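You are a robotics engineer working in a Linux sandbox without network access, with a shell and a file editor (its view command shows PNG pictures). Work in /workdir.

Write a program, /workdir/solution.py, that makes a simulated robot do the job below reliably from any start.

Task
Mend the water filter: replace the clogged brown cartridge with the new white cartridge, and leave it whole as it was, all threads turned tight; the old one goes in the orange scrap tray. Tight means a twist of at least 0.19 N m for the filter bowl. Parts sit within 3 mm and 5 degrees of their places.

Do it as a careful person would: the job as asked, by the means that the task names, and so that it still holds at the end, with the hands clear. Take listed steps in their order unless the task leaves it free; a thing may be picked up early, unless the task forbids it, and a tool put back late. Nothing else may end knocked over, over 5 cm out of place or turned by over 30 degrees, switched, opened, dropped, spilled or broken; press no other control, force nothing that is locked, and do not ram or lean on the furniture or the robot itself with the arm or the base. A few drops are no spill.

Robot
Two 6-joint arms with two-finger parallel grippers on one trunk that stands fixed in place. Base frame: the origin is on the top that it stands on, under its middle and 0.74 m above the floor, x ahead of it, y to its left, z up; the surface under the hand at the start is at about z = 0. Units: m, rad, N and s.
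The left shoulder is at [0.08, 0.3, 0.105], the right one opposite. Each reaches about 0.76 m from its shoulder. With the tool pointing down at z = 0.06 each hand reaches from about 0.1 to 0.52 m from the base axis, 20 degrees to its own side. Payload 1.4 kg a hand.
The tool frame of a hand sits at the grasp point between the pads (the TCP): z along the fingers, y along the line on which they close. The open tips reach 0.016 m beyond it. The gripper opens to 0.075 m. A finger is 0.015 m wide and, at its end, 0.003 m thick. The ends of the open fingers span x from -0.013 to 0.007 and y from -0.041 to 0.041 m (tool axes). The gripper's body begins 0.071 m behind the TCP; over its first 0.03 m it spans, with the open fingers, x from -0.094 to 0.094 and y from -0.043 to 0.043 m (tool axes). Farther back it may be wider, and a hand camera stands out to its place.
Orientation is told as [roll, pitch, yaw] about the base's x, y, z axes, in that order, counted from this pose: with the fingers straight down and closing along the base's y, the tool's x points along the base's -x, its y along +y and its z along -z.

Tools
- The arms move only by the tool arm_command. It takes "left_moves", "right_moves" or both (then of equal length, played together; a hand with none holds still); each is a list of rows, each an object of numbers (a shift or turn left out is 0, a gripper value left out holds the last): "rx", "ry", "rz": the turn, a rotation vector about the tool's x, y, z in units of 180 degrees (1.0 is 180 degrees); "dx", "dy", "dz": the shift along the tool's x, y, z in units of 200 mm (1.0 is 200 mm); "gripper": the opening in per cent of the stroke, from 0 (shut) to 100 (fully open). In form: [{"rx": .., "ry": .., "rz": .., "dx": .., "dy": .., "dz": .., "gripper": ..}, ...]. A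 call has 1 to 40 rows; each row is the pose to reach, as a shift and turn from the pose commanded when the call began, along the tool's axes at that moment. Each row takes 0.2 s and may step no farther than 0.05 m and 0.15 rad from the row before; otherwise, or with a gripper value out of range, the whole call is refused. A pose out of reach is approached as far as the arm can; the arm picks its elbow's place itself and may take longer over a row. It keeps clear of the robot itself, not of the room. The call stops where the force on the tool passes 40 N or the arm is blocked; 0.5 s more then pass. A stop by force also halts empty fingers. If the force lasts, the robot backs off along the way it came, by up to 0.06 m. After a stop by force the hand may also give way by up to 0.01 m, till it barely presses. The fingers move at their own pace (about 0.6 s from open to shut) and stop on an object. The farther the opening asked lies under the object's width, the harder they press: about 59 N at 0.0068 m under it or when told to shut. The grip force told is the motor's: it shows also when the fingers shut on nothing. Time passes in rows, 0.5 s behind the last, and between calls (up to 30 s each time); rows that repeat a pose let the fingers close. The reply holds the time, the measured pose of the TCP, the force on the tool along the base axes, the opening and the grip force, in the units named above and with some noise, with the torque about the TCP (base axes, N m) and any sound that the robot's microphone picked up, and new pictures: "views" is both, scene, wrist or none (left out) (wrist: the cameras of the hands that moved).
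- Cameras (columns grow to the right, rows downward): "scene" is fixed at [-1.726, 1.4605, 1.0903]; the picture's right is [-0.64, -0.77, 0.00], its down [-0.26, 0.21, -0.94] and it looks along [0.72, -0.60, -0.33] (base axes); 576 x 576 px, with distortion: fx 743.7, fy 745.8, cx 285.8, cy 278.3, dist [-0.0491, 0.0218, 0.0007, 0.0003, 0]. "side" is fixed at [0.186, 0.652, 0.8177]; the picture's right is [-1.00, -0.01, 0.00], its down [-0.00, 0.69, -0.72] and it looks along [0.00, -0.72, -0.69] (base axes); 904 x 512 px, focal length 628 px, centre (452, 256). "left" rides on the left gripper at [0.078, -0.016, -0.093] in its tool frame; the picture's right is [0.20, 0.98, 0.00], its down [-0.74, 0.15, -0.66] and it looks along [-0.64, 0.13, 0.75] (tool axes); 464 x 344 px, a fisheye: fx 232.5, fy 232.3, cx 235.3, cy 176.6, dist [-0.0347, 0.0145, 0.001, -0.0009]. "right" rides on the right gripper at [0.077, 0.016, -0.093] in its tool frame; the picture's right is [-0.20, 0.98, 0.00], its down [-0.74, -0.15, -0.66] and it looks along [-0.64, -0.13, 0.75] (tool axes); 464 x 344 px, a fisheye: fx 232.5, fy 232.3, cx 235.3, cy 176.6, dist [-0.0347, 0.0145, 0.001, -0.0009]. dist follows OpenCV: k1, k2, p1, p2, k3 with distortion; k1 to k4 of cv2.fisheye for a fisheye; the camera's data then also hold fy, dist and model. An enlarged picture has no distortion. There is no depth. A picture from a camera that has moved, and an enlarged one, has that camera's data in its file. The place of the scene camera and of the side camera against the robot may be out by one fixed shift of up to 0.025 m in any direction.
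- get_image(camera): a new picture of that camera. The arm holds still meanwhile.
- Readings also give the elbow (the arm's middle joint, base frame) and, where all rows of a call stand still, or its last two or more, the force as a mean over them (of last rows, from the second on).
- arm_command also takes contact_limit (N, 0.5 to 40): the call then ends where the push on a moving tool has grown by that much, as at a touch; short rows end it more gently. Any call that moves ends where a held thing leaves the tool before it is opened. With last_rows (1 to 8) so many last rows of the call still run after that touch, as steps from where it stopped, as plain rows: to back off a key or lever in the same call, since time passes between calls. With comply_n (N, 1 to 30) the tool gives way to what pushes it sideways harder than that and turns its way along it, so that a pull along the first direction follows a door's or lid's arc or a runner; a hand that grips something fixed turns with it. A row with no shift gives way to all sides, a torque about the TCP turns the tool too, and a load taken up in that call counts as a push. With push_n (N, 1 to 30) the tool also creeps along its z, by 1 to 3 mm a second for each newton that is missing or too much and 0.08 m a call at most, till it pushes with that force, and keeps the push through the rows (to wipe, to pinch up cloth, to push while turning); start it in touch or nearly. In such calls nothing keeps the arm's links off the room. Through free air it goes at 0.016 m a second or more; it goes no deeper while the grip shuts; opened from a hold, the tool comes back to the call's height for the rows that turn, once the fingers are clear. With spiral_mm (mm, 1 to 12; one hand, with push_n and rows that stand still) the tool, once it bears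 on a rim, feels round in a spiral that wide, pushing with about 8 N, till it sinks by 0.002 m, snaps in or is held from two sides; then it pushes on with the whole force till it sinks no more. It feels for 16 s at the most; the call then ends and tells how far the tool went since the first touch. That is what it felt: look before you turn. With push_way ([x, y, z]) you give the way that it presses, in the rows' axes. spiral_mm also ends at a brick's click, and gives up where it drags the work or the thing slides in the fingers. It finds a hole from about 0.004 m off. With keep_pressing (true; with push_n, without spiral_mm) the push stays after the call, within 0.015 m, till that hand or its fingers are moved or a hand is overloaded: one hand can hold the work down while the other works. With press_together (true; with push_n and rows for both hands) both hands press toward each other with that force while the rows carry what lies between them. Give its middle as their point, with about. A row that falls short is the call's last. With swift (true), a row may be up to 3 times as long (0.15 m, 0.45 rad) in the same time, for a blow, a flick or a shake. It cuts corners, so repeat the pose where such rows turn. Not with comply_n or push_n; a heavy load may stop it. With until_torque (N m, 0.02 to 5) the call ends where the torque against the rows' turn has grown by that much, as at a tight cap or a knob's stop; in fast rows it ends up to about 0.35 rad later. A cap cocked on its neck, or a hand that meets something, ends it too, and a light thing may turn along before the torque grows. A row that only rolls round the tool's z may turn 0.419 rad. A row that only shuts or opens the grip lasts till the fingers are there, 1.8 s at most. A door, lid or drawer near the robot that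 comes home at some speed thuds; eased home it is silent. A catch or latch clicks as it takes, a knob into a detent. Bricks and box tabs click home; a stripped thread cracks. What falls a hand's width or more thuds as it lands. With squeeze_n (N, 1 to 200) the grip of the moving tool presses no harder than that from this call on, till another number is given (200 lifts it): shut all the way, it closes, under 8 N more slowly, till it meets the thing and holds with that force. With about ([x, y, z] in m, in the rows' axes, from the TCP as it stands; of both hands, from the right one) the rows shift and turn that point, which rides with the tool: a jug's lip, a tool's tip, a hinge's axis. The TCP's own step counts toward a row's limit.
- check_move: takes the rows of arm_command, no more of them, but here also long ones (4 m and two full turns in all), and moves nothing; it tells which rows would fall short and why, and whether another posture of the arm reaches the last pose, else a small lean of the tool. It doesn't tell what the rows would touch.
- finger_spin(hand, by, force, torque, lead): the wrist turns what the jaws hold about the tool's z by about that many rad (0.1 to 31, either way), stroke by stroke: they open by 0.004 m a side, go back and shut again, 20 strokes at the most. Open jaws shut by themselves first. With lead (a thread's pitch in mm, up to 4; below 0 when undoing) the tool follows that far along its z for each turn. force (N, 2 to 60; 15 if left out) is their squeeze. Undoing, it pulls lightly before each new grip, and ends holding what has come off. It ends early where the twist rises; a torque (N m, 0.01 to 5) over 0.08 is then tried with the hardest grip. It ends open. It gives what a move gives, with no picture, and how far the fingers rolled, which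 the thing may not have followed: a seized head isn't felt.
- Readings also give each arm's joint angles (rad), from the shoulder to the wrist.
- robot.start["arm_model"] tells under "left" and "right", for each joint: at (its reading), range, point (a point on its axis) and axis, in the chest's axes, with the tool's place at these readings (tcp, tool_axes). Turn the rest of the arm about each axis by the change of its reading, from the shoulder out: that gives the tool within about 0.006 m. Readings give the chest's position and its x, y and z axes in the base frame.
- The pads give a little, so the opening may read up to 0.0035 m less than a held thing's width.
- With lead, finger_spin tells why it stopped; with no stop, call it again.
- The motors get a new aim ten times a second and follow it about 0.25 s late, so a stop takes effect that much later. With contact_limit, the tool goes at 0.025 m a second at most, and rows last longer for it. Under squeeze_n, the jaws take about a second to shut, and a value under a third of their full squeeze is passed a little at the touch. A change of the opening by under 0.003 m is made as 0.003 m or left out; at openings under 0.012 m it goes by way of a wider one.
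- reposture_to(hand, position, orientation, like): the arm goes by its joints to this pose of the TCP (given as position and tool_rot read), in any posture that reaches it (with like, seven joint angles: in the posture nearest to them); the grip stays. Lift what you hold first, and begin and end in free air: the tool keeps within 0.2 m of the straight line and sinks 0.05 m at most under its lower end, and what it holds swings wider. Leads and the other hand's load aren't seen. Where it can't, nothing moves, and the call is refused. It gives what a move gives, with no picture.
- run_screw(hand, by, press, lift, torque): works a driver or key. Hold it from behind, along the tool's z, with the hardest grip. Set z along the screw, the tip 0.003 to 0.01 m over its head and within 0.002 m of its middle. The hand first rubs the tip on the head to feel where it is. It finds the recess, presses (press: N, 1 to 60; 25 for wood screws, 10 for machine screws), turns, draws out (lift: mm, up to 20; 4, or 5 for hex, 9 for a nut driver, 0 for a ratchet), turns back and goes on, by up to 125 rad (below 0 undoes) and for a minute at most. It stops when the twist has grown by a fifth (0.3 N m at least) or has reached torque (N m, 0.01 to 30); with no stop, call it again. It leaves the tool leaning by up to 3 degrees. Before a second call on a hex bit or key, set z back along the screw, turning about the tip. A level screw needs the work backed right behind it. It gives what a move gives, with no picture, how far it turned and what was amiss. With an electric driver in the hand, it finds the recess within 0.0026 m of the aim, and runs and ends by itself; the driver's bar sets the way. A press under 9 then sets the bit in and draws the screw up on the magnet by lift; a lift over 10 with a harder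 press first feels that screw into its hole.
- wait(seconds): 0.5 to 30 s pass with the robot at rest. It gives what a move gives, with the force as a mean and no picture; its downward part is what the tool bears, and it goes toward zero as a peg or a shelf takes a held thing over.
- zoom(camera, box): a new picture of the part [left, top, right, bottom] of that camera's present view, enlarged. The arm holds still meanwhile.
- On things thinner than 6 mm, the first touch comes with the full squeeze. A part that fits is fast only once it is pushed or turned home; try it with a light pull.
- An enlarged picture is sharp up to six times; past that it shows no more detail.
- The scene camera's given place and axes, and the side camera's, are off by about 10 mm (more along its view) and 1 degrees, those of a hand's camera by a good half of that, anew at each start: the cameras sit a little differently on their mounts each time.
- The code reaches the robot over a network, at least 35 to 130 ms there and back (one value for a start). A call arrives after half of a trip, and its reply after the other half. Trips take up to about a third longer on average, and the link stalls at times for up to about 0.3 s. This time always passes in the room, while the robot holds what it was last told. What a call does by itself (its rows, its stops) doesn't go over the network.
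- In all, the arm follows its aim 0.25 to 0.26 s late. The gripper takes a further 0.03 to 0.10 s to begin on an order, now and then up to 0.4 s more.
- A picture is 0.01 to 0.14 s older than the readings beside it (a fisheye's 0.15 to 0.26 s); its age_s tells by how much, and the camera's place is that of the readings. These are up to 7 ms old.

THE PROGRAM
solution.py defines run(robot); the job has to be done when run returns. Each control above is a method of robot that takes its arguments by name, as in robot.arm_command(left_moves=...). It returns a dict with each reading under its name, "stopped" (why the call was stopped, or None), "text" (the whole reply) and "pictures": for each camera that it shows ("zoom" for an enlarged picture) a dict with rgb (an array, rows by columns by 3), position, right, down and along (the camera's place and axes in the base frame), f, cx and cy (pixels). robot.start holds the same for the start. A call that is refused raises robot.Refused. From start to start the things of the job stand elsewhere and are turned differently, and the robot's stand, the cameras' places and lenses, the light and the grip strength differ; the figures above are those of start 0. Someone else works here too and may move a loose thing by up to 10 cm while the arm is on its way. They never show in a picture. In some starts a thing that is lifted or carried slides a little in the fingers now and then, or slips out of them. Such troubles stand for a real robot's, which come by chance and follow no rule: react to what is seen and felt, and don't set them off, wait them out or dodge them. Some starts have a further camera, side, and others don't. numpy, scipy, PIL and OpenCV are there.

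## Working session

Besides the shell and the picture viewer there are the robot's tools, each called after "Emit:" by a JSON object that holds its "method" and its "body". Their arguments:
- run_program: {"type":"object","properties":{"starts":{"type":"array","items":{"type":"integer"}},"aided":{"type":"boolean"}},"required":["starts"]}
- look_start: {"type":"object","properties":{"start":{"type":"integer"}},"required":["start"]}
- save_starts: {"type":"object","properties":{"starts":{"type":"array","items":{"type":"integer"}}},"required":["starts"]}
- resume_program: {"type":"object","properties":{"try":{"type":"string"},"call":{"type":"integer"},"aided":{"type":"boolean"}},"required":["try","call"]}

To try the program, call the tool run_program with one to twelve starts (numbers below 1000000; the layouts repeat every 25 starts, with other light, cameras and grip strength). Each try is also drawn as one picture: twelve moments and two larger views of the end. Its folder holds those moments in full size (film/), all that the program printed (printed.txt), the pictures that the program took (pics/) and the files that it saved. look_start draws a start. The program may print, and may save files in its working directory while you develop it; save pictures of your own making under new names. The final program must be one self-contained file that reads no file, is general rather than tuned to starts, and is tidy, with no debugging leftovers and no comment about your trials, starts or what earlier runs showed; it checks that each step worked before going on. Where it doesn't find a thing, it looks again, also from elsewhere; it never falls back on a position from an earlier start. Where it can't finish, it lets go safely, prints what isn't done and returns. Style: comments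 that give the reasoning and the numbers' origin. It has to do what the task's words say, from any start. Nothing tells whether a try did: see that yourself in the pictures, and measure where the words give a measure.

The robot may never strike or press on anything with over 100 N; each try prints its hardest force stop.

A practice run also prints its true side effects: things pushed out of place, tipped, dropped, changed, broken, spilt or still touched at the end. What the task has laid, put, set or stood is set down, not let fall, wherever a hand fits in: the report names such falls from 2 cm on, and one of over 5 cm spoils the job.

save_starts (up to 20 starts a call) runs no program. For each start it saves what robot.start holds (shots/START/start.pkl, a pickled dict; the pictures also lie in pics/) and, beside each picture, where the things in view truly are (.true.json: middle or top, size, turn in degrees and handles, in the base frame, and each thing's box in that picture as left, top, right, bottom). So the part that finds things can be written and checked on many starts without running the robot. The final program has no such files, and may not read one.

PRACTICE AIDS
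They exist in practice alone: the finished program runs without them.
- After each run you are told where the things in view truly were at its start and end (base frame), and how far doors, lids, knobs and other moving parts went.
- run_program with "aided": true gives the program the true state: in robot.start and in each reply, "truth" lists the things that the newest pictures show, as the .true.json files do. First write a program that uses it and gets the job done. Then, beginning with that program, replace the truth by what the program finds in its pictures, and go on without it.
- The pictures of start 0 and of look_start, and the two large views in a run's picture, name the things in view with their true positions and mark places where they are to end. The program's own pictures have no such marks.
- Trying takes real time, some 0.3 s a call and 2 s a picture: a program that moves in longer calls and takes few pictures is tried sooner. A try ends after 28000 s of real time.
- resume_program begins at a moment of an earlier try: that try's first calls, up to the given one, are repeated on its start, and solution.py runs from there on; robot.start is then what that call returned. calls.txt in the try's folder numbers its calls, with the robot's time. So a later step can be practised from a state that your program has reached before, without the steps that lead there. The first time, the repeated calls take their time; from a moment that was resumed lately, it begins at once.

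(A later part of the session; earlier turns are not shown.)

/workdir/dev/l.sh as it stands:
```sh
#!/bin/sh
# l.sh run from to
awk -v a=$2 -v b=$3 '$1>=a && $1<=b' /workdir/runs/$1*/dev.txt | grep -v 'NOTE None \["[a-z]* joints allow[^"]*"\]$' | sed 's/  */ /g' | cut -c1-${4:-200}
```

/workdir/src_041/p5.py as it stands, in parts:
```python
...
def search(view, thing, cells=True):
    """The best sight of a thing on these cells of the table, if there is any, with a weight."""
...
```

```bash
cd /workdir; sh dev/l.sh 042_start217 218 233 170 | grep -v LOOK
```

```text
 218 330.8 . l n1 p [160.9 -70.7 195.4] aim-p [0.1 -0.5 -0.3] [0.2 0.1 -0.1] F [ 0.5 -2.5 5.7] T [90.0 -30.0 40.0] gap 33.9 Y-83/115
 219 332.2 . l n1 g72 200 p [161.1 -70.8 195.8] aim-p [-0.1 -0.4 -0.7] [0.3 0.2 -0.1] F [0.4 0.1 0.3] T [10.0 -20.0 -30.0] gap 54.0 Y-84/107
 220 334.6 . l n9 p [166.4 -73.9 194.3] aim-p [-1.3 1.4 -0.3] [0.5 0.1 -1.0] F [-1.9 0.9 0.7] T [-50.0 -40.0 80.0] gap 54.0 Y-84/107
 221 334.6 fit 0.62 L0.58 at [169.8 -81.9 -0.6] moved [-0.3 0.6 -6.3] lean [-1.5 1.5] <- follow
 222 335.8 . l n2 p [165.7 -71.7 187.8] aim-p [1.4 -1.8 1.2] [-0.5 -1.2 0.0] F [ 1.5 -1.4 1.3] T [20.0 60.0 10.0] gap 54.0 Y-84/107
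 223 335.8 fit 0.59 L0.59 at [169.4 -82.9 0.7] moved [-0.4 -1.0 1.3] lean [-1.6 1.7] <- follow
 224 337.8 . l n1 g0 30 p [165.7 -71.7 186.1] aim-p [1.4 -1.8 2.9] [-0.5 -0.9 -0.1] F [-1.5 2.6 1.1] T [10.0 40.0 60.0] gap 33.6 Y-84/107
 225 339.8 . l n7 p [160.1 -70.9 188.7] aim-p [2.0 -0.3 1.8] [-0.3 -0.7 2.3] F [ 0.2 3.6 -3.5] T [-50.0 30.0 -70.0] gap 33.6 Y-42/109
 225 339.8 > lifts left 
 226 340.6 . l n1 p [161.2 -70.2 188.1] aim-p [-1.1 -0.7 0.6] [0.0 -0.3 -0.6] F [-0.2 -3. 0.5] T [-20.0 -50.0 70.0] gap 33.6 Y-41/108
 227 341.9 NOTE stopped in row 2 (left hand): the force on the tool passed its limit at 40 N (the readings are from after the stop); the commanded pose is now the measure
 227 341.9 . l n2 p [160.7 -70.9 193.6] aim-p [0.0 0.0 0.0] [0.0 0.0 0.0] F [-0.5 -1.2 1. ] T [0.0 -10.0 -40.0] gap 33.6 Y-42/114
 228 343.0 . l n2 p [160.9 -71.1 191.9] aim-p [-0.8 0.2 -3.2] [0.4 -0.1 -0.3] F [ 0.1 -0.6 8.7] T [220.0 220.0 -10.0] gap 33.6 Y-42/113
 228 343.0 < lifts True
 228 343.0 > withdraw left
 229 343.9 . l n1 p [160.4 -71.8 192.2] aim-p [0.5 0.7 -0.3] [0.0 0.0 0.0] F [-0.5 1.3 0.3] T [20.0 30.0 30.0] gap 33.6 Y-42/113
 230 345.0 . l n1 g100 200 p [161.4 -71.9 192.2] aim-p [-0.5 0.8 -0.3] [0.1 0.1 -0.1] F [-0.6 -1.1 1. ] T [-20.0 20.0 -10.0] gap 75.0 Y-41/113
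 231 347.0 . l n7 p [139.7 -40.5 235.4] aim-p [0.5 2.5 1.7] [0.3 -0.1 1.0] F [ 1.1 0.8 -3.3] T [-50.0 10.0 -40.0] gap 75.0 Y-41/113
 231 347.0 > recover
 231 347.0 STEP ['bas+bro+low+res+upp+car+str+bow', 'whi'] [None, None]
 231 347.0 > take filter bow left h0.070/t37 -1.3015
 232 347.9 . l n1 g100 200 p [139.7 -40.1 236.2] aim-p [0.5 2.1 0.9] [0.3 -0.0 0.6] F [ 0.7 2. -3. ] T [0.0 -20.0 -70.0] gap 75.0 Y-41/113
```

```bash
cd /workdir; sh dev/l.sh 042_start217 196 219 170 | grep -v "LOOK\|fit "; cat dev/v.py | head -40; K=1.6 python3 dev/v.py 042_start201 369:1 369:3 374:0
```

```text
 196 304.9 . l n7 p [161.0 -73.5 193.9] aim-p [-1.9 0.5 1.0] [-0.3 0.9 1.7] F [ 2.2 2.1 -4.6] T [140.0 -70.0 -80.0] gap 33.9 Y-170/112
 196 304.9 > lifts left 
 197 305.8 . l n1 p [163.0 -72.6 193.6] aim-p [-2.0 -0.9 0.3] [0.1 0.1 -0.8] F [-0.6 -3.4 5.6] T [140.0 -10.0 100.0] gap 33.9 Y-170/112
 198 306.8 . l n2 p [162.6 -72.7 194.6] aim-p [0.2 0.3 6.0] [-0.3 -0.3 0.0] F [ 1.4 1.5 -13.2] T [-230.0 -30.0 10.0] gap 33.9 Y-170/113
 199 307.8 . l n2 p [161.6 -73.2 193.5] aim-p [-0.6 -0.3 0.4] [-0.0 0.0 -0.4] F [ 0.3 -2.6 3.8] T [200.0 -80.0 90.0] gap 33.9 Y-170/112
 199 307.8 < lifts False
 200 308.6 . l n1 p [162.2 -72.8 193.6] aim-p [-0.6 -0.4 -0.1] [0.0 0.0 -0.1] F [-0.8 0.1 -0.7] T [60.0 -80.0 0.0] gap 33.9 Y-170/112
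 201 309.7 . l n1 g72 200 p [162.2 -72.8 193.5] aim-p [-0.6 -0.4 0.0] [0.1 -0.3 0.0] F [-0.8 -0.5 0. ] T [0.0 -20.0 -20.0] gap 53.8 Y-170/112
 202 312.1 . l n9 p [165.4 -73.7 192.1] aim-p [-0.2 1.2 1.4] [-0.0 0.1 -0.7] F [-2.4 2.4 -3.3] T [-30.0 -30.0 50.0] gap 53.8 Y-170/112
 204 313.9 . l n1 g0 30 p [165.7 -73.3 191.2] aim-p [-0.5 0.8 2.3] [-0.0 0.1 -0.6] F [-0.5 2.6 -0.6] T [-200.0 -170.0 100.0] gap 33.9 Y-170/112
 205 315.9 . l n7 p [160.8 -73.8 192.7] aim-p [-1.4 0.7 2.2] [-0.4 0.5 1.1] F [ 3.5 3.1 -7. ] T [-20.0 300.0 -100.0] gap 33.9 Y-127/113
 205 315.9 > lifts left 
 206 316.8 . l n1 p [162.2 -73.4 192.2] aim-p [-1.4 -0.4 0.5] [0.2 0.0 -1.0] F [ 0. -4.1 5.4] T [210.0 70.0 130.0] gap 33.9 Y-126/113
 207 317.8 . l n2 p [163.0 -73.2 193.1] aim-p [-1.0 0.0 6.1] [-0.4 -0.2 -0.2] F [ 0.6 0.9 -13. ] T [-220.0 -150.0 100.0] gap 33.9 Y-126/113
 208 318.8 . l n2 p [161.8 -73.4 192.6] aim-p [-1.0 -0.4 0.1] [-0.0 -0.1 -0.8] F [ 1.2 -3.2 5.1] T [200.0 110.0 110.0] gap 33.9 Y-126/113
 208 318.8 < lifts False
 209 319.6 . l n1 p [163.1 -73.2 192.2] aim-p [-1.3 -0.2 0.4] [0.0 -0.0 -0.3] F [-0.2 4. 0.2] T [30.0 -40.0 80.0] gap 33.9 Y-127/113
 210 320.7 . l n1 g72 200 p [164.2 -72.3 192.5] aim-p [-2.4 -1.1 0.1] [-0.2 0.3 -0.3] F [ 1.1 -0.3 2.8] T [40.0 0.0 40.0] gap 53.8 Y-126/113
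 211 323.1 . l n9 p [165.8 -73.8 194.1] aim-p [-0.6 1.3 -0.3] [0.5 0.3 -0.9] F [-1.4 -0.2 1.5] T [-10.0 -50.0 90.0] gap 53.8 Y-126/113
 213 324.9 . l n1 g0 30 p [165.7 -73.3 192.4] aim-p [-0.5 0.8 1.4] [0.4 -0.1 -0.3] F [ 1.7 -3.2 4.5] T [250.0 240.0 -50.0] gap 33.9 Y-126/113
 214 326.9 . l n7 p [161.2 -73.6 194.0] aim-p [-1.1 0.4 1.3] [-0.3 0.5 2.0] F [ 0.4 4.5 -4.2] T [-20.0 -100.0 -50.0] gap 33.9 Y-83/113
 214 326.9 > lifts left 
 215 327.8 . l n1 p [162.3 -73.2 193.6] aim-p [-1.1 -0.4 0.4] [0.2 0.0 -0.8] F [-0.2 -2.2 5.4] T [260.0 -10.0 110.0] gap 33.9 Y-82/113
 216 328.9 . l n2 p [162.8 -72.0 197.8] aim-p [-0.7 -1.0 2.8] [-0.2 -0.2 0.4] F [-0.6 3.3 -4.3] T [-40.0 -20.0 20.0] gap 33.9 Y-82/117
 217 329.9 . l n2 p [161.0 -71.2 195.1] aim-p [0.2 -2.4 -1.1] [0.0 -0.1 -0.2] F [-0.3 -0.7 7.5] T [180.0 0.0 30.0] gap 33.9 Y-82/115
 217 329.9 < lifts True
 218 330.8 . l n1 p [160.9 -70.7 195.4] aim-p [0.1 -0.5 -0.3] [0.2 0.1 -0.1] F [ 0.5 -2.5 5.7] T [90.0 -30.0 40.0] gap 33.9 Y-83/115
 219 332.2 . l n1 g72 200 p [161.1 -70.8 195.8] aim-p [-0.1 -0.4 -0.7] [0.3 0.2 -0.1] F [0.4 0.1 0.3] T [10.0 -20.0 -30.0] gap 54.0 Y-84/107
# v.py run n1 n2 ... : overlays of the fits in these pictures
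exec(open('/workdir/dev/off.py').read()); use('p1','p2','p3','p4','p5')
def load(run):
    return pickle.load(open(glob.glob(f'/workdir/runs/{run}*/views.pkl')[0],'rb'))
class FA: pass
def mkview(r):
    a=FA(); a.gap=r['gap']; a.camera=r['camera']; a.given_camera=r['given']; a.table_tint=r['tint']; return View(a,r['pic'])
if __name__=='__main__':
    R={r['n']:r for r in load(sys.argv[1])}; ims=[]; k=float(__import__('os').environ.get('K',1.4))
    for n in sys.argv[2:]:
        n,_,w=n.partition(':'); r=R[min(R,key=lambda m:abs(m-int(n)))]; v=mkview(r); im=up(v.rgb,k); F=r['fits']
        if w: F=[F[int(i)] for i in w.split(',') if i!='x']
        for i,f in enumerate(F):
            v.screens=[(Shape(**s),p) for s,p in f[5]]; dots(im,v.outline(Shape(**f[0]),f[2],np.zeros(3),.003)[0],k,[(255,255,0),(255,0,255),(0,255,255),(255,0,0)][i%4],10)
        cv2.putText(im,'%d %s'%(r['n'],' '.join('%.2f'%f[3] for f in F)),(5,20),0,.6,(0,255,0),2); ims.append(im)
    sheet(ims,3 if len(ims)>4 else 2)
```

View /workdir/pics/m.png

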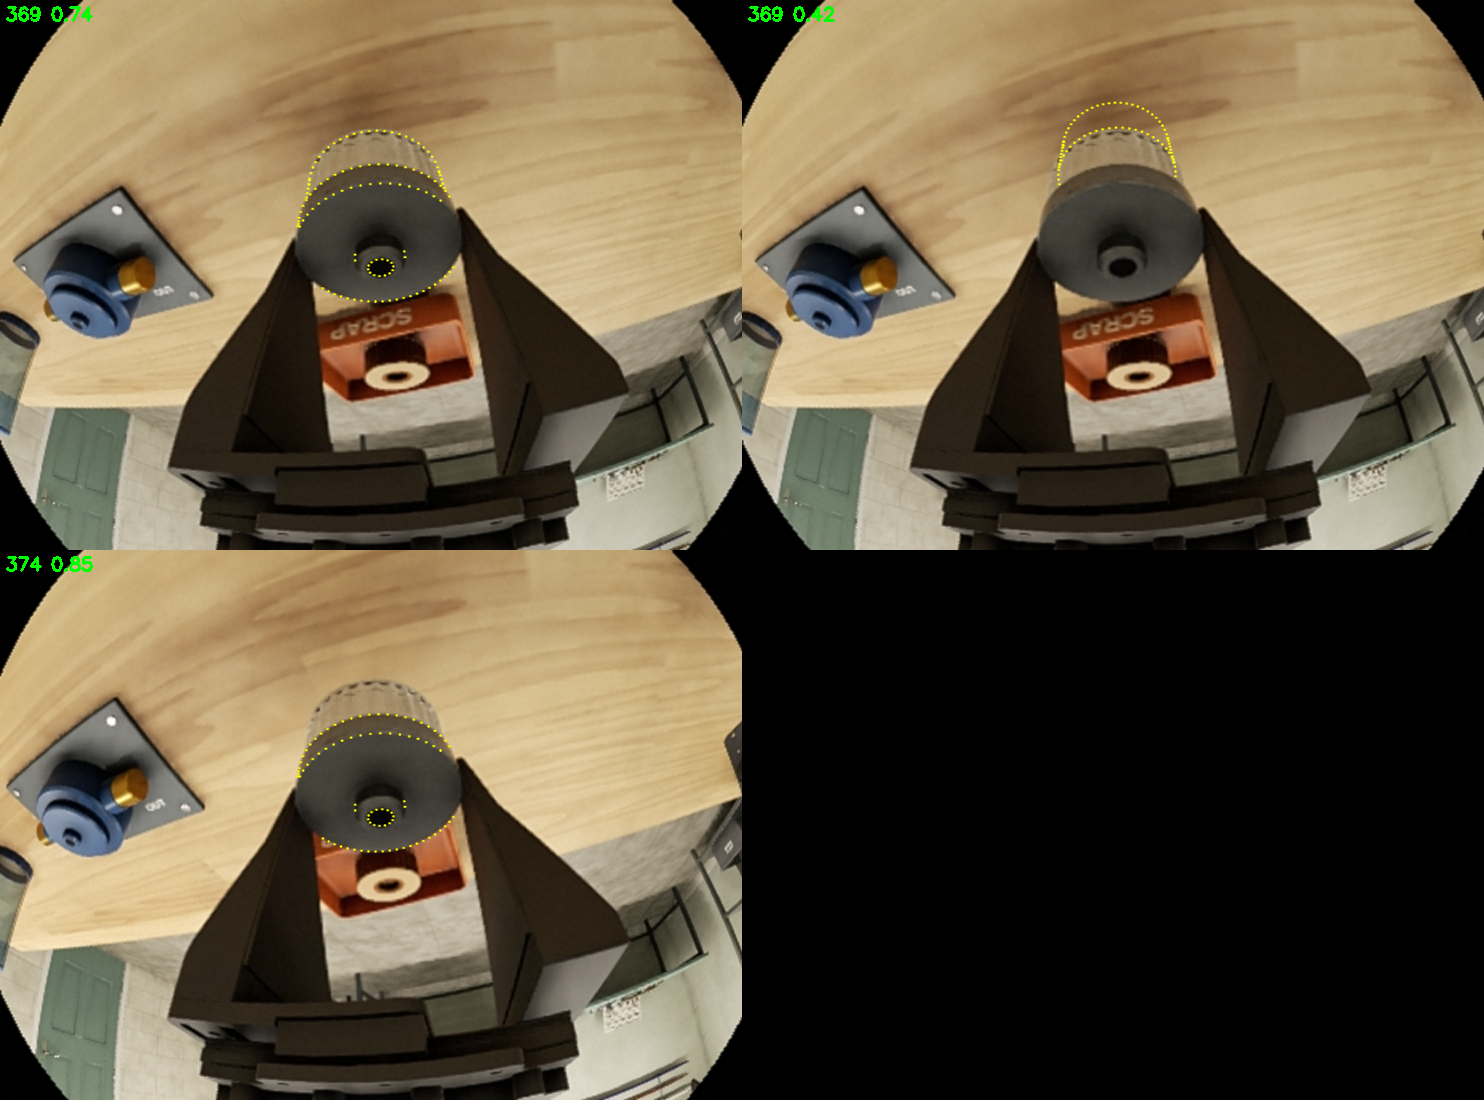

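```bash
cd /workdir; cat > dev/q11.py <<'E'
# parting decisions with a mesh in the load
import glob,re,sys,numpy as np
R=[]
for f in sorted(sum((glob.glob(f'/workdir/runs/{r}_*/dev.txt') for r in sys.argv[1:]),[])):
    L=[re.sub(' +',' ',l) for l in open(f)]
    for i,l in enumerate(L):
        if '> parting' in l and '+low' in l:
            j=next(k for k in range(i,len(L)) if '< parting' in L[k] or 'TROUBLE' in L[k])
            F=[tuple(map(float,re.search(r'fit (\S+) L(\S+)',x).groups())) for x in L[i+1:j] if ' fit ' in x]
            who=l.split()[-1]; tr=re.search(who[:3]+r'\w\(-?\d+ -?\d+ (\d+)',L[i-1]); onbase='filter' in l
            if not onbase and len(F)==4: F=F[:2]+[(0,0)]+F[2:]
            if len(F)!=5: continue
            e=[(m-.45)*n for m,n in F]
            R.append((who,onbase,e[1]+e[2]-e[3]-e[4],f[14:-8],tr and tr.group(1),L[j].split()[-1],F,e[1]+e[2]-e[0]))
for key in sorted({r[:2] for r in R}):
    S=sorted([r for r in R if r[:2]==key],key=lambda r:r[2]); print(key,len(S),'median margin %.3f'%np.median([r[2] for r in S]))
    for r in S[:9]: print('  %.3f'%r[2],*r[3:7])
    print('  stayed(mesh only) top matches',sorted(round(r[6][4][0],2) for r in S)[-8:],' came lowest',sorted(round(r[6][1][0],2) for r in S)[:8])
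E
python3 dev/q11.py 029 030 031 032 035 036 041 042
```

```text
('bro+low', False) 6 median margin 0.026
  0.012 036_start164 62 bro+low [(0.3, 0.38), (0.72, 0.31), (0, 0), (0.84, 0.22), (0.37, 0.18)]
  0.015 042_start214 59 bro+low [(0.16, 0.38), (0.72, 0.3), (0, 0), (0.84, 0.21), (0.36, 0.18)]
  0.020 042_start200 60 bro+low [(0.31, 0.38), (0.73, 0.3), (0, 0), (0.83, 0.21), (0.36, 0.18)]
  0.032 036_start150 60 bro+low [(0.19, 0.37), (0.7, 0.31), (0, 0), (0.81, 0.22), (0.26, 0.18)]
  0.047 032_start75 59 bro+low [(0.26, 0.38), (0.79, 0.31), (0, 0), (0.81, 0.22), (0.34, 0.19)]
  0.053 032_start89 60 bro+low [(0.28, 0.38), (0.75, 0.31), (0, 0), (0.77, 0.22), (0.28, 0.18)]
  stayed(mesh only) top matches [0.26, 0.28, 0.34, 0.36, 0.36, 0.37]  came lowest [0.7, 0.72, 0.72, 0.73, 0.75, 0.79]
('bro+low', True) 58 median margin 0.106
  0.046 032_start41 103 bro+low [(0.36, 1.08), (0.76, 0.31), (0.5, 0.68), (0.79, 0.22), (0.46, 0.91)]
  0.052 042_start217 103 bro+low [(0.46, 1.11), (0.75, 0.3), (0.68, 0.71), (0.79, 0.21), (0.59, 0.93)]
  0.054 032_start51 103 bro+low [(0.46, 1.1), (0.69, 0.31), (0.69, 0.69), (0.81, 0.22), (0.57, 0.89)]
  0.064 042_start208 104 bro+low [(0.48, 1.12), (0.86, 0.31), (0.67, 0.71), (0.86, 0.22), (0.59, 0.92)]
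  0.072 041_start184 102 bro+low [(0.45, 1.09), (0.75, 0.31), (0.62, 0.7), (0.75, 0.22), (0.53, 0.92)]
  0.075 035_start67 101 bro+low [(0.46, 1.11), (0.84, 0.31), (0.67, 0.68), (0.82, 0.22), (0.58, 0.88)]
  0.078 036_start171 102 bro+low [(0.48, 1.12), (0.83, 0.31), (0.68, 0.71), (0.83, 0.22), (0.58, 0.92)]
  0.078 035_start138 103 bro+low [(0.46, 1.12), (0.82, 0.31), (0.66, 0.69), (0.83, 0.22), (0.56, 0.89)]
  0.080 041_start194 102 bro+low [(0.49, 1.22), (0.81, 0.3), (0.64, 0.86), (0.79, 0.21), (0.56, 1.09)]
  stayed(mesh only) top matches [0.59, 0.59, 0.59, 0.6, 0.63, 0.66, 0.67, 0.67]  came lowest [0.68, 0.69, 0.69, 0.71, 0.73, 0.74, 0.75, 0.75]
('whi+low', False) 59 median margin 0.041
  -0.137 042_start208 16 low [(0.42, 0.37), (0.47, 0.31), (0, 0), (0.62, 0.22), (0.91, 0.23)]
  -0.006 042_start201 61 low [(0.25, 0.37), (0.74, 0.3), (0, 0), (0.92, 0.21), (0.42, 0.19)]
  0.015 036_start154 59 whi+low [(0.32, 0.38), (0.72, 0.3), (0, 0), (0.81, 0.21), (0.4, 0.19)]
  0.018 032_start51 62 whi+low [(0.3, 0.38), (0.77, 0.3), (0, 0), (0.89, 0.22), (0.35, 0.19)]
  0.019 035_start78 None whi+low [(0.28, 0.37), (0.74, 0.3), (0, 0), (0.82, 0.21), (0.4, 0.19)]
  0.022 036_start150 63 whi+low [(0.24, 0.38), (0.73, 0.3), (0, 0), (0.82, 0.21), (0.37, 0.19)]
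  0.022 032_start89 None whi+low [(0.28, 0.38), (0.76, 0.3), (0, 0), (0.8, 0.21), (0.44, 0.22)]
  0.026 032_start82 61 whi+low [(0.32, 0.38), (0.75, 0.31), (0, 0), (0.79, 0.22), (0.41, 0.19)]
  0.028 042_start200 58 whi+low [(0.35, 0.38), (0.84, 0.3), (0, 0), (0.89, 0.21), (0.43, 0.19)]
  stayed(mesh only) top matches [0.44, 0.44, 0.44, 0.44, 0.46, 0.46, 0.47, 0.91]  came lowest [0.47, 0.7, 0.71, 0.72, 0.72, 0.73, 0.73, 0.74]
```

```bash
cd /workdir && wc -l src/p*.py && cat src/p8.py
```

```text
  170 src/p1.py
  307 src/p2.py
  226 src/p3.py
  152 src/p4.py
  111 src/p5.py
  100 src/p6.py
  293 src/p7.py
  416 src/p8.py
 1775 total

    # ---------------------------------------------------------- handling

    def rest(self, arm):
        if len(arm.line(arm.rest, 0.005)) > 1:
            arm.travel(arm.rest)

    def steer(self, arm, thing, seen, goal, tolerance):
        """Moves the hand until a picture shows it at goal(seen). Returns the thing's pose as last seen."""
        def miss():
            point, (p, R) = arm.held.pose[0] if arm.held else PINCH, goal(seen)
            off = (p - arm.pose[0] + (R - arm.pose[1]) @ point) @ seen[1]
            return np.hypot(norm(off * [1, 1, 0.3 if arm.held else 1]), 0.02 * norm(rotvec(R @ arm.pose[1].T)))

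        for attempt in range(8):
            if miss() < tolerance:
                break
            # Where the play in the joints makes the hand overshoot, whole steps would hunt round the goal.
            arm.glide(goal(seen) if attempt < 3 else between(arm.pose, goal(seen), 3)[1])
            seen = self.sight(arm, thing, seen)
        if miss() > tolerance + (0.0015 if arm.held and BOWL not in arm.held.parts else 0.003):
            raise Trouble(f"the {arm.side} hand stays {miss():.4f} m off its place at the {thing.name}")
        return seen

    def sight(self, arm, thing, seen):
        view = self.look(arm, thing)
        if arm.held:
            self.measure_load(view)
        return self.follow(view, thing, seen)

    def close_in(self, arm, pile, seen, slot, back):
        """From that far back, brings the open fingers round a pile until it is at slot in tool axes."""
        R = arm.aim[1]
        for left in [back] + [stage for stage in (0.05, 0.02, 0) if stage < back - 0.02]:
            seen = self.steer(arm, pile, seen, lambda at: backed(mated(slot, at, R), left), 0.0015 + 0.05 * left)
            arm.way_out = backed(arm.aim, back - left)
        return seen

    def approach(self, arm, pile, level, hold, yaw, back):
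        """Sets the open hand for a hold on the parts from that level up. Returns the pile's pose as seen."""
        self.rest(arm.other)
        arm.grip(FULL_OPENING)
        goal = shifted(grasp(hold, yaw), pile.pose[0] + level * UP)
        arm.travel(backed(goal, back))
        seen = self.find(arm, pile, np.clip(arm.clearance(*goal, pile, FULL_OPENING), ENOUGH, 0.025))
        return self.close_in(arm, pile, seen, raised(inverse(grasp(hold, 0)), -level), back)

    def clasp(self, arm, width, squeeze):
        """The pads give by up to 0.0035, and the knob is 0.003 wider across its corners."""
        arm.grip(0, squeeze)
        if not -0.005 < arm.gap - width < 0.004:
            raise Trouble(f"the {arm.side} fingers shut to {arm.gap:.4f} m where {width:.4f} m was due")

    def withdraw(self, arm, opening=FULL_OPENING):
        """Takes the strain off the wrist, so that it doesn't spring, then opens and draws back."""
        arm.play([arm.pose])
        arm.grip(opening)
        arm.held = None
        arm.back_out()

    def take(self, pile, parts, arm, hold, yaw):
        """Grips parts, lifts them clear of their pile, and sees what has come up."""
        level, back, lift = pile.level(parts[0]), stand_off(parts, hold), lift_of(parts, pile)
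        seen = self.approach(arm, pile, level, hold, yaw, back)
        self.clasp(arm, 2 * Pile(parts).reach, SQUEEZE)
        seen = self.sight(arm, pile, seen)
        start, whole = arm.pose, compose(inverse(arm.pose), seen)
        heights = np.linspace(0, lift, int(lift / 0.028) + 1)[1:]  # the bowl has only 0.003 to spare round the stack
        arm.nudge(shifted(start, heights[0] * seen[1][:, 2]), 0.004)
        risen = arm.pose[0][2] - start[0][2]
        slipped = arm.misses(Pile(parts))
        load = parts if slipped else None
        if not slipped and risen > 0.7 * heights[0]:
            load = self.parting(self.look(arm, pile), pile, parts, seen, whole)
        if not load:
            self.lower(arm, risen)
            self.screwed = pile is self.filter and parts[0] is BOWL
            raise Trouble(f"the {parts[0].name} didn't come up")
        lifted = pile.level(load[0])
        arm.held, arm.way_out = Pile(load, raised(whole, lifted)), shifted(start, lift * seen[1][:, 2])
        arm.hold, arm.stance = Hold(hold.height + level - lifted, hold.tilt), yawed(-yaw) @ seen[1]
        del pile.parts[-len(load):]
        if pile.parts:
            self.place(pile, pile.pose)
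        else:
            self.forget(pile)
        if slipped:
            raise Trouble(f"the {parts[0].name} slipped out")
        for height in heights[:-1]:
            seen = self.centre(arm, pile, seen, lifted + height, start[1], 0.002)
        if len(heights) > 1:
            arm.glide(shifted(arm.pose, heights[0] * seen[1][:, 2]))
        arm.way_out = None

    def parting(self, view, pile, parts, seen, whole):
        """What came up and sits well in the hand: the parts meant, a mesh without its cartridge, or None."""
        def fit(some, pose, spread):
            return view.fit(Pile(some).shape(), pose, spread, Pile(some).pivot) if some else Sight(pose, 0, 0)

        screens, choices = view.screens, [(evidence(fit(pile.parts, seen, likely(0.002, 0.015))), None)]
        for load in [parts] + [[LOWER_MESH]] * (parts[1:] == [LOWER_MESH]):
            view.screens = screens
            came = fit(load, compose(view.tool, raised(whole, pile.level(load[0]))), likely(0.002, 0.015))
            view.screens = screens + [(Pile(load).screen(), came.pose)]
            stayed = fit(pile.parts[:-len(load)], seen, likely(0.005, 0.08))
            choices.append((evidence(came, stayed), load if came.match > 0.55 else None))
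        return max(choices, key=lambda choice: choice[0])[1]

    def centre(self, arm, pile, seen, height, R, tolerance):
        """Brings the load's underside onto a pile's axis at that height."""
        return self.steer(arm, pile, seen, lambda at: mated(arm.held.pose, raised(at, height), R), tolerance)

    def hover(self, arm, place, yaw):
        """Carries the load until its underside is at place."""
        self.rest(arm.other)
        arm.travel(mated(arm.underside(), (place, yawed(yaw) @ arm.stance), leaning(yaw, arm.hold.tilt)))

    def lower(self, arm, depth):
        """Goes down until the load stands, and returns how far that was.

        Then the reading no longer follows, or the force rises. In free air the lag changes by under 0.005.
        """
        heights, forces, lag = [arm.pose[0][2]], [arm.force[2]], arm.pose[0] - arm.aim[0]
        while heights[0] - heights[-1] < depth and norm(arm.pose[0] - arm.aim[0] - lag) < 0.007:
            stopped = arm.play([shifted(arm.aim, -0.0025 * UP)])
            heights.append(arm.pose[0][2])
            forces.append(arm.force[2])
            if stopped:
                raise Trouble(f"the {arm.side} hand was stopped on its way down: {stopped}")
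            if len(heights) > 3 and (heights[-4] - heights[-1] < 0.0025 or forces[-1] > np.median(forces[:-1]) + 7):
                break
        return heights[0] - heights[-1]

    def set_aside(self, arm):
        """Stands the load on the table. That works by feel, so also with a load that has slid out of sight."""
        pile = arm.held
        place, yaw = self.free_place(arm, pile.parts, arm.hold)
        self.hover(arm, place + 0.045 * UP, yaw)
        self.measure_load(self.look(arm), needed=False)
        above = mated(arm.underside(), (place + 0.045 * UP, yawed(yaw) @ arm.stance), arm.aim[1])
        arm.glide(shifted(above, -0.01 * UP))
        depth = self.lower(arm, 0.06)
        self.measure_load(self.look(arm), needed=False)
        foot = compose(arm.pose, arm.underside())[0]
        # The readings are up to 0.025 out, or more if place after place seems too high.
        if depth >= 0.06 or foot[2] > 0.025 + 0.01 * self.failures:
            self.places = self.places[norm((self.places - place)[:, :2], axis=1) > 0.07]
            arm.glide(above)
            raise Trouble(f"the place meant for the {pile.name} isn't bare table")
        self.piles.append(pile)
        self.room_to_press *= 0.5 if pile.parts == [WHITE] else 1  # it won't get much better than this
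        self.place(pile, (foot * [1, 1, 0], LEVEL))
        arm.way_out = backed(arm.pose, stand_off(pile.parts, arm.hold))
        self.withdraw(arm)
        self.find(arm, pile)

    def scrap(self, arm, yaw):
        self.hover(arm, self.tray.pose[0] + 0.055 * UP, yaw)
        seen, arm.way_out = self.find(arm, self.tray), arm.aim
        for height in (0.055, self.tray.floor + 0.015):
            arm.glide(mated(arm.underside(), raised(seen, height), arm.aim[1]))
            seen = self.sight(arm, self.tray, seen)
        if not 0.005 < self.lower(arm, 0.03) < 0.03:
            raise Trouble("the tray's floor isn't where it was seen")
        arm.way_out = backed(arm.pose, 0.06)
        self.withdraw(arm, 0.066)  # the tray is only 0.11 wide

    def stack(self, arm, target, yaw):
        """Puts the load on a pile: centres it over the spigot by sight, lowers it and sees that it is home."""
        parts = arm.held.parts
        level, lift = Pile(target.parts + parts).level(parts[0]), lift_of(parts, target)
        # A hand that tilts far has its camera near the bowl's rim, and sees the stack only from further back.
        back = np.interp(arm.hold.tilt, [30 * DEG, 45 * DEG], [0, 0.07]) * heading(yaw) * (BOWL in parts)
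        self.hover(arm, target.pose[0] + (level + lift) * UP - back, yaw)
        R, seen = arm.aim[1], self.find(arm, target)
        seen, arm.way_out = self.centre(arm, target, seen, level + lift, R, 0.003), arm.aim
        # A step down can overshoot by a fifth of its length, so the last before the spigot is short.
        for height in np.linspace(lift, 0.021, int(lift / 0.027) + 1)[1:]:
            seen = self.centre(arm, target, seen, level + height, R, 0.002)
        seen = self.centre(arm, target, seen, level + 0.012, R, 0.001)
        for allowance in np.linspace(0.002, SPIGOT / 2, 4):  # the height is measured to about 0.001
            seen, offset = self.seat(arm, target, seen, level, R)
            if offset[2] < allowance and (parts == [LOWER_MESH] or norm(offset[:2]) < 0.003):
                break
            arm.glide(shifted(arm.pose, (0.012 - offset[2]) * seen[1][:, 2]))
            seen = self.centre(arm, target, self.sight(arm, target, seen), level + 0.012, R, 0.0006)
        else:
            raise Trouble(f"the {parts[0].name} doesn't go home on the {target.name}")
        target.parts += parts
        self.place(target, target.pose)
        arm.way_out = backed(arm.pose, stand_off(parts, arm.hold))
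        self.withdraw(arm)
        self.find(arm, target)

    def seat(self, arm, target, seen, level, R):
        """Goes down until the load rests. Returns the pile as last seen, and how far the load is off its seat."""
        for _ in range(3):
            arm.nudge(mated(arm.held.pose, raised(seen, level - 0.0015), R), 0.002)
            if arm.held.parts == [LOWER_MESH]:  # it hides its cartridge, so the depth has to tell
                self.press(arm, -seen[1][:, 2])
            else:
                seen = self.sight(arm, target, seen)
            offset = compose(inverse(raised(seen, level)), compose(arm.pose, arm.held.pose))[0]
            if not 0.001 < offset[2] < SPIGOT / 2:  # it is home, or stands on the spigot
                break
        return seen, offset

    def press(self, arm, way):
        """A push fit takes up to 25 N. The reading may be 5 N out, and a step adds up to 5 N."""
        arm.grip(0, 200)
        for _ in range(25):
            if arm.play([shifted(arm.aim, 0.0015 * way)]) or -arm.force @ way > 30:
                arm.play([arm.pose])
                return
        raise Trouble("the mesh meets nothing to press on")

    def pull_apart(self, arm):
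        """The other hand takes the brown cartridge from below, and the two pull it off the mesh."""
        other, (middle, yaw) = arm.other, meeting(arm)
        self.rest(other)
        lying = middle + 0.015 * heading(yaw), leaning(yaw, -90 * DEG)  # with its underside toward the other arm
        arm.travel(mated(arm.held.pose, lying, leaning(yaw, 90 * DEG + STRAIGHT)))
        self.measure_load(self.look(arm))
        pair = Pile(arm.held.parts, compose(arm.pose, arm.held.pose))
        slot = compose(inverse(grasp(FROM_BELOW, 0)), UPSIDE_DOWN)
        other.grip(FULL_OPENING)
        other.travel(backed(mated(slot, pair.pose, leaning(yaw + np.pi, 90 * DEG + STRAIGHT)), 0.075))
        other.way_out = other.aim
        sight = self.look(other).fit_widely(pair.shape(), pair.pose, likely(0.012, 0.06), pair.pivot)
        if sight.match < pair.least_match:
            raise Trouble("the brown cartridge can't be made out from the other hand")
        seen = self.close_in(other, pair, sight.pose, slot, 0.075)
        self.clasp(other, 2 * BROWN.radius, 200)
        arm.grip(0, 200)
        slot = compose(inverse(other.pose), self.sight(other, pair, seen))
        ways = {arm: arm.pose[1] @ arm.held.pose[1][:, 2], other: -other.pose[1] @ slot[1][:, 2]}
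        starts, pulls = {hand: hand.pose for hand in ways}, np.linspace(0.002, 0.03, 15)
        play({hand: [shifted(hand.aim, way * pull) for pull in pulls] for hand, way in ways.items()})
        play({hand: [hand.pose] for hand in ways})  # with the strain off, the readings tell how far the parts are apart
        parted = sum((hand.pose[0] - starts[hand][0]) @ way for hand, way in ways.items())
        if parted < 2 * SPIGOT or min(arm.gap, other.gap) < 0.045:
            raise Trouble("the brown cartridge didn't come off the mesh")
        other.held, other.hold, other.stance, other.way_out = Pile([BROWN], slot), FROM_BELOW, LEVEL, None
        arm.held = Pile([LOWER_MESH], raised(arm.held.pose, BROWN.height))
        arm.hold = Hold(arm.hold.height - BROWN.height, STRAIGHT)
        for hand in ways:
            hand.grip(0, SQUEEZE)
        play({hand: hand.line(shifted(hand.aim, 0.03 * way)) for hand, way in ways.items()})
        for hand in ways:
            self.measure_load(self.look(hand))

    # --------------------------------------------------------- the thread

    def strokes(self, way):
        """Works the knob like a ratchet, counter-clockwise (way 1) or clockwise (-1).

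        Each time that the knob is freshly gripped, yields the arm, the filter as seen and the angle to turn by.
        """
        arm, hold, yaw, angle = ratchet(self.arms, self.filter)
        seen = self.approach(arm, self.filter, self.filter.level(BOWL), hold, yaw + angle * (way < 0), 0.06)
        R, self.drift = arm.aim[1], np.zeros(3)
        while True:
            self.clasp(arm, KNOB, SQUEEZE)
            start, loose = arm.aim, self.filter.loose
            yield arm, seen, way * angle
            arm.play([arm.pose])
            arm.grip(KNOB + 0.02)
            axis = seen[1][:, 2]
            start = shifted(start, (self.filter.loose - loose) * axis)
            back = arc(arm.aim, seen, rotvec(start[1] @ arm.aim[1].T) @ axis, 0.12)
            # The way back is 0.004 higher, or the open tips would drag the cap along.
            arm.play([shifted(pose, 0.004 * axis) for pose in bent(back, start[0] - back[-1][0])] + [start])
            arm.way_out = backed(start, 0.06)
            slot = raised(inverse(grasp(hold, 0)), -self.filter.level(BOWL))
            seen = self.sight(arm, self.filter, seen)
            seen = self.steer(arm, self.filter, seen, lambda at: mated(slot, at, R), 0.003)

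    def turn(self, arm, seen, angle, step, **options):
        """One stroke, along the thread. Returns whether it was stopped, and how far it went.

        Where the knob pulls the hand off its arc, the next stroke allows for that: a strained thread binds.
        """
        R, strain, axis = arm.pose[1], arm.pose[0] - arm.aim[0], seen[1][:, 2]
        poses = bent(arc(arm.aim, seen, angle, step), PITCH * angle / (2 * np.pi) * axis + self.drift)
        stopped = arm.play(poses[1:], **options)
        if not stopped:
            self.drift = (self.drift + 0.7 * (arm.pose[0] - arm.aim[0] - strain)).clip(-0.008, 0.008)
        turned = rotvec(arm.pose[1] @ R.T) @ axis
        self.filter.loose = np.clip(self.filter.loose + PITCH * turned / (2 * np.pi), 0, THREAD)
        arm.way_out = backed(arm.pose, 0.06)
        return stopped, abs(turned)

    def lifts(self, arm, seen):
        """A light pull: a bowl in its thread rises by under 0.002, a free one by nearly all of it."""
        arm.play([arm.pose])
        aim, start = arm.aim, arm.pose[0]
        arm.play(arm.line(shifted(arm.pose, 0.007 * seen[1][:, 2]), 0.004))
        rise = (arm.pose[0] - start) @ seen[1][:, 2]
        arm.play(arm.line(aim, 0.004))
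        return rise > 0.0035

    def unscrew(self):
        total, free = 0.0, 0
        for arm, seen, angle in self.strokes(1):
            total += self.turn(arm, seen, angle, 0.12)[1]
            free = free + 1 if self.filter.loose > 0.85 * THREAD and self.lifts(arm, seen) else 0
            if free == 2:
                break
            if total > 12 * np.pi:
                raise Trouble("the bowl doesn't come off its thread")
        self.screwed = False
        self.withdraw(arm)

    def twist(self, arm, seen):
        """Winds up the wrist in small steps. Returns the greatest twist that the bowl stands still against."""
        greatest = 0.0
        for _ in range(10):
            arm.play(arc(arm.aim, seen, -2 * DEG, 1)[-1:] * 3)
            greatest = max(greatest, (arm.torque + np.cross(arm.pose[0] - seen[0], arm.force)) @ seen[1][:, 2])
            if greatest > TIGHT:
                break
        return greatest

    def tighten(self):
        self.screwed, total = True, 0.0
        for arm, seen, angle in self.strokes(-1):
            arm.play([shifted(arm.aim, -0.002 * seen[1][:, 2])])  # a light push starts the thread
            stopped, turned = self.turn(arm, seen, angle, 0.06, until_torque=0.3)
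            total += turned
            if stopped and turned < 20 * DEG and self.twist(arm, seen) > TIGHT:
                break
            if total > 12 * np.pi:
                raise Trouble("the bowl doesn't come tight")
        self.withdraw(arm)
        if self.filter.loose > THREAD / 2:
            self.unscrew()
            raise Trouble("the bowl binds before the end of its thread")

    # ----------------------------------------------------------- mishaps

    def recover(self):
        """After a failed step: takes the hands out of their work, and notes what they have lost."""
        for arm in sorted(self.arms, key=lambda arm: bool(arm.held)):
            if arm.held and arm.misses(arm.held):
                self.lose(arm)
            elif arm.way_out and arm.held:
                arm.back_out()
            elif arm.way_out:
                self.withdraw(arm)

    def lose(self, arm):
        """The load has slipped out. It is astray, unless a picture shows it on the pile that it was just over."""
        lost, arm.held, foot = arm.held, None, compose(arm.pose, arm.held.pose)[0]
        under = [pile for pile in self.piles if norm((foot - seat_on(pile, lost.parts)) * [1, 1, 0.15]) < 0.04]
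        self.mislay(lost, foot)
        arm.way_out = backed(arm.pose, 0.06 if under or arm.way_out else 0)
        self.withdraw(arm)
        for pile in under[:1]:
            view, both = self.look(arm, pile), Pile(pile.parts + lost.parts, pile.pose)
            if evidence(first_sight(view, both)) > evidence(first_sight(view, pile)):
                self.forget(lost)
                pile.parts += lost.parts
                self.place(pile, pile.pose)

    def work(self):
        """Goes from step to step. A thing that has moved calls for a new plan; a failure also for a new way."""
        for _ in range(MAX_STEPS):
            try:
                self.recover()
                while self.astray:
                    self.seek(min(self.astray, key=lambda thing: thing.name))
                if self.step():
                    return
                self.failures = self.replans = 0
            except Moved as trouble:
                self.replans += 1
                if self.replans > MAX_REPLANS:
                    raise
                print(f"Planning anew: {trouble}.")
            except (Trouble, self.robot.Refused) as trouble:
                self.failures += 1
                if self.failures > MAX_FAILURES:
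                    raise
                print(f"Trying again: {trouble}.")
                for arm in self.arms:
                    arm.failed.append(arm.joints(arm.pose))
        raise Trouble("the job takes too many steps")

    def clear_hands(self):
        """Sets down whatever is still held, and takes the hands away."""
        for arm in self.arms * 3:
            try:
                self.recover()
                if arm.held:
                    self.set_aside(arm)
                self.rest(arm)
            except (Trouble, self.robot.Refused) as trouble:
                print(f"The {arm.side} hand isn't clear yet: {trouble}.")

    def undone(self):
        at_hand = [part for pile in self.piles + [arm.held for arm in self.arms if arm.held] for part in pile.parts]
        missing = [part.name for part in MENDED if part not in self.filter.parts]
        state = f"the filter lacks the {', '.join(missing)}" if missing else "the bowl isn't tight"
        return state + "; the brown cartridge isn't in the tray" * (BROWN in at_hand)


def run(robot):
    job = Job(robot)
    try:
        job.survey()
        job.work()
        brown = "slipped out and wasn't seen again, so it may not be in" if job.vanished else "is in"
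        print(f"The filter is whole and tight. The brown cartridge {brown} the tray.")
    except (Trouble, robot.Refused) as trouble:
        print(f"Not done, since {trouble}: {job.undone()}.")
    job.clear_hands()
```

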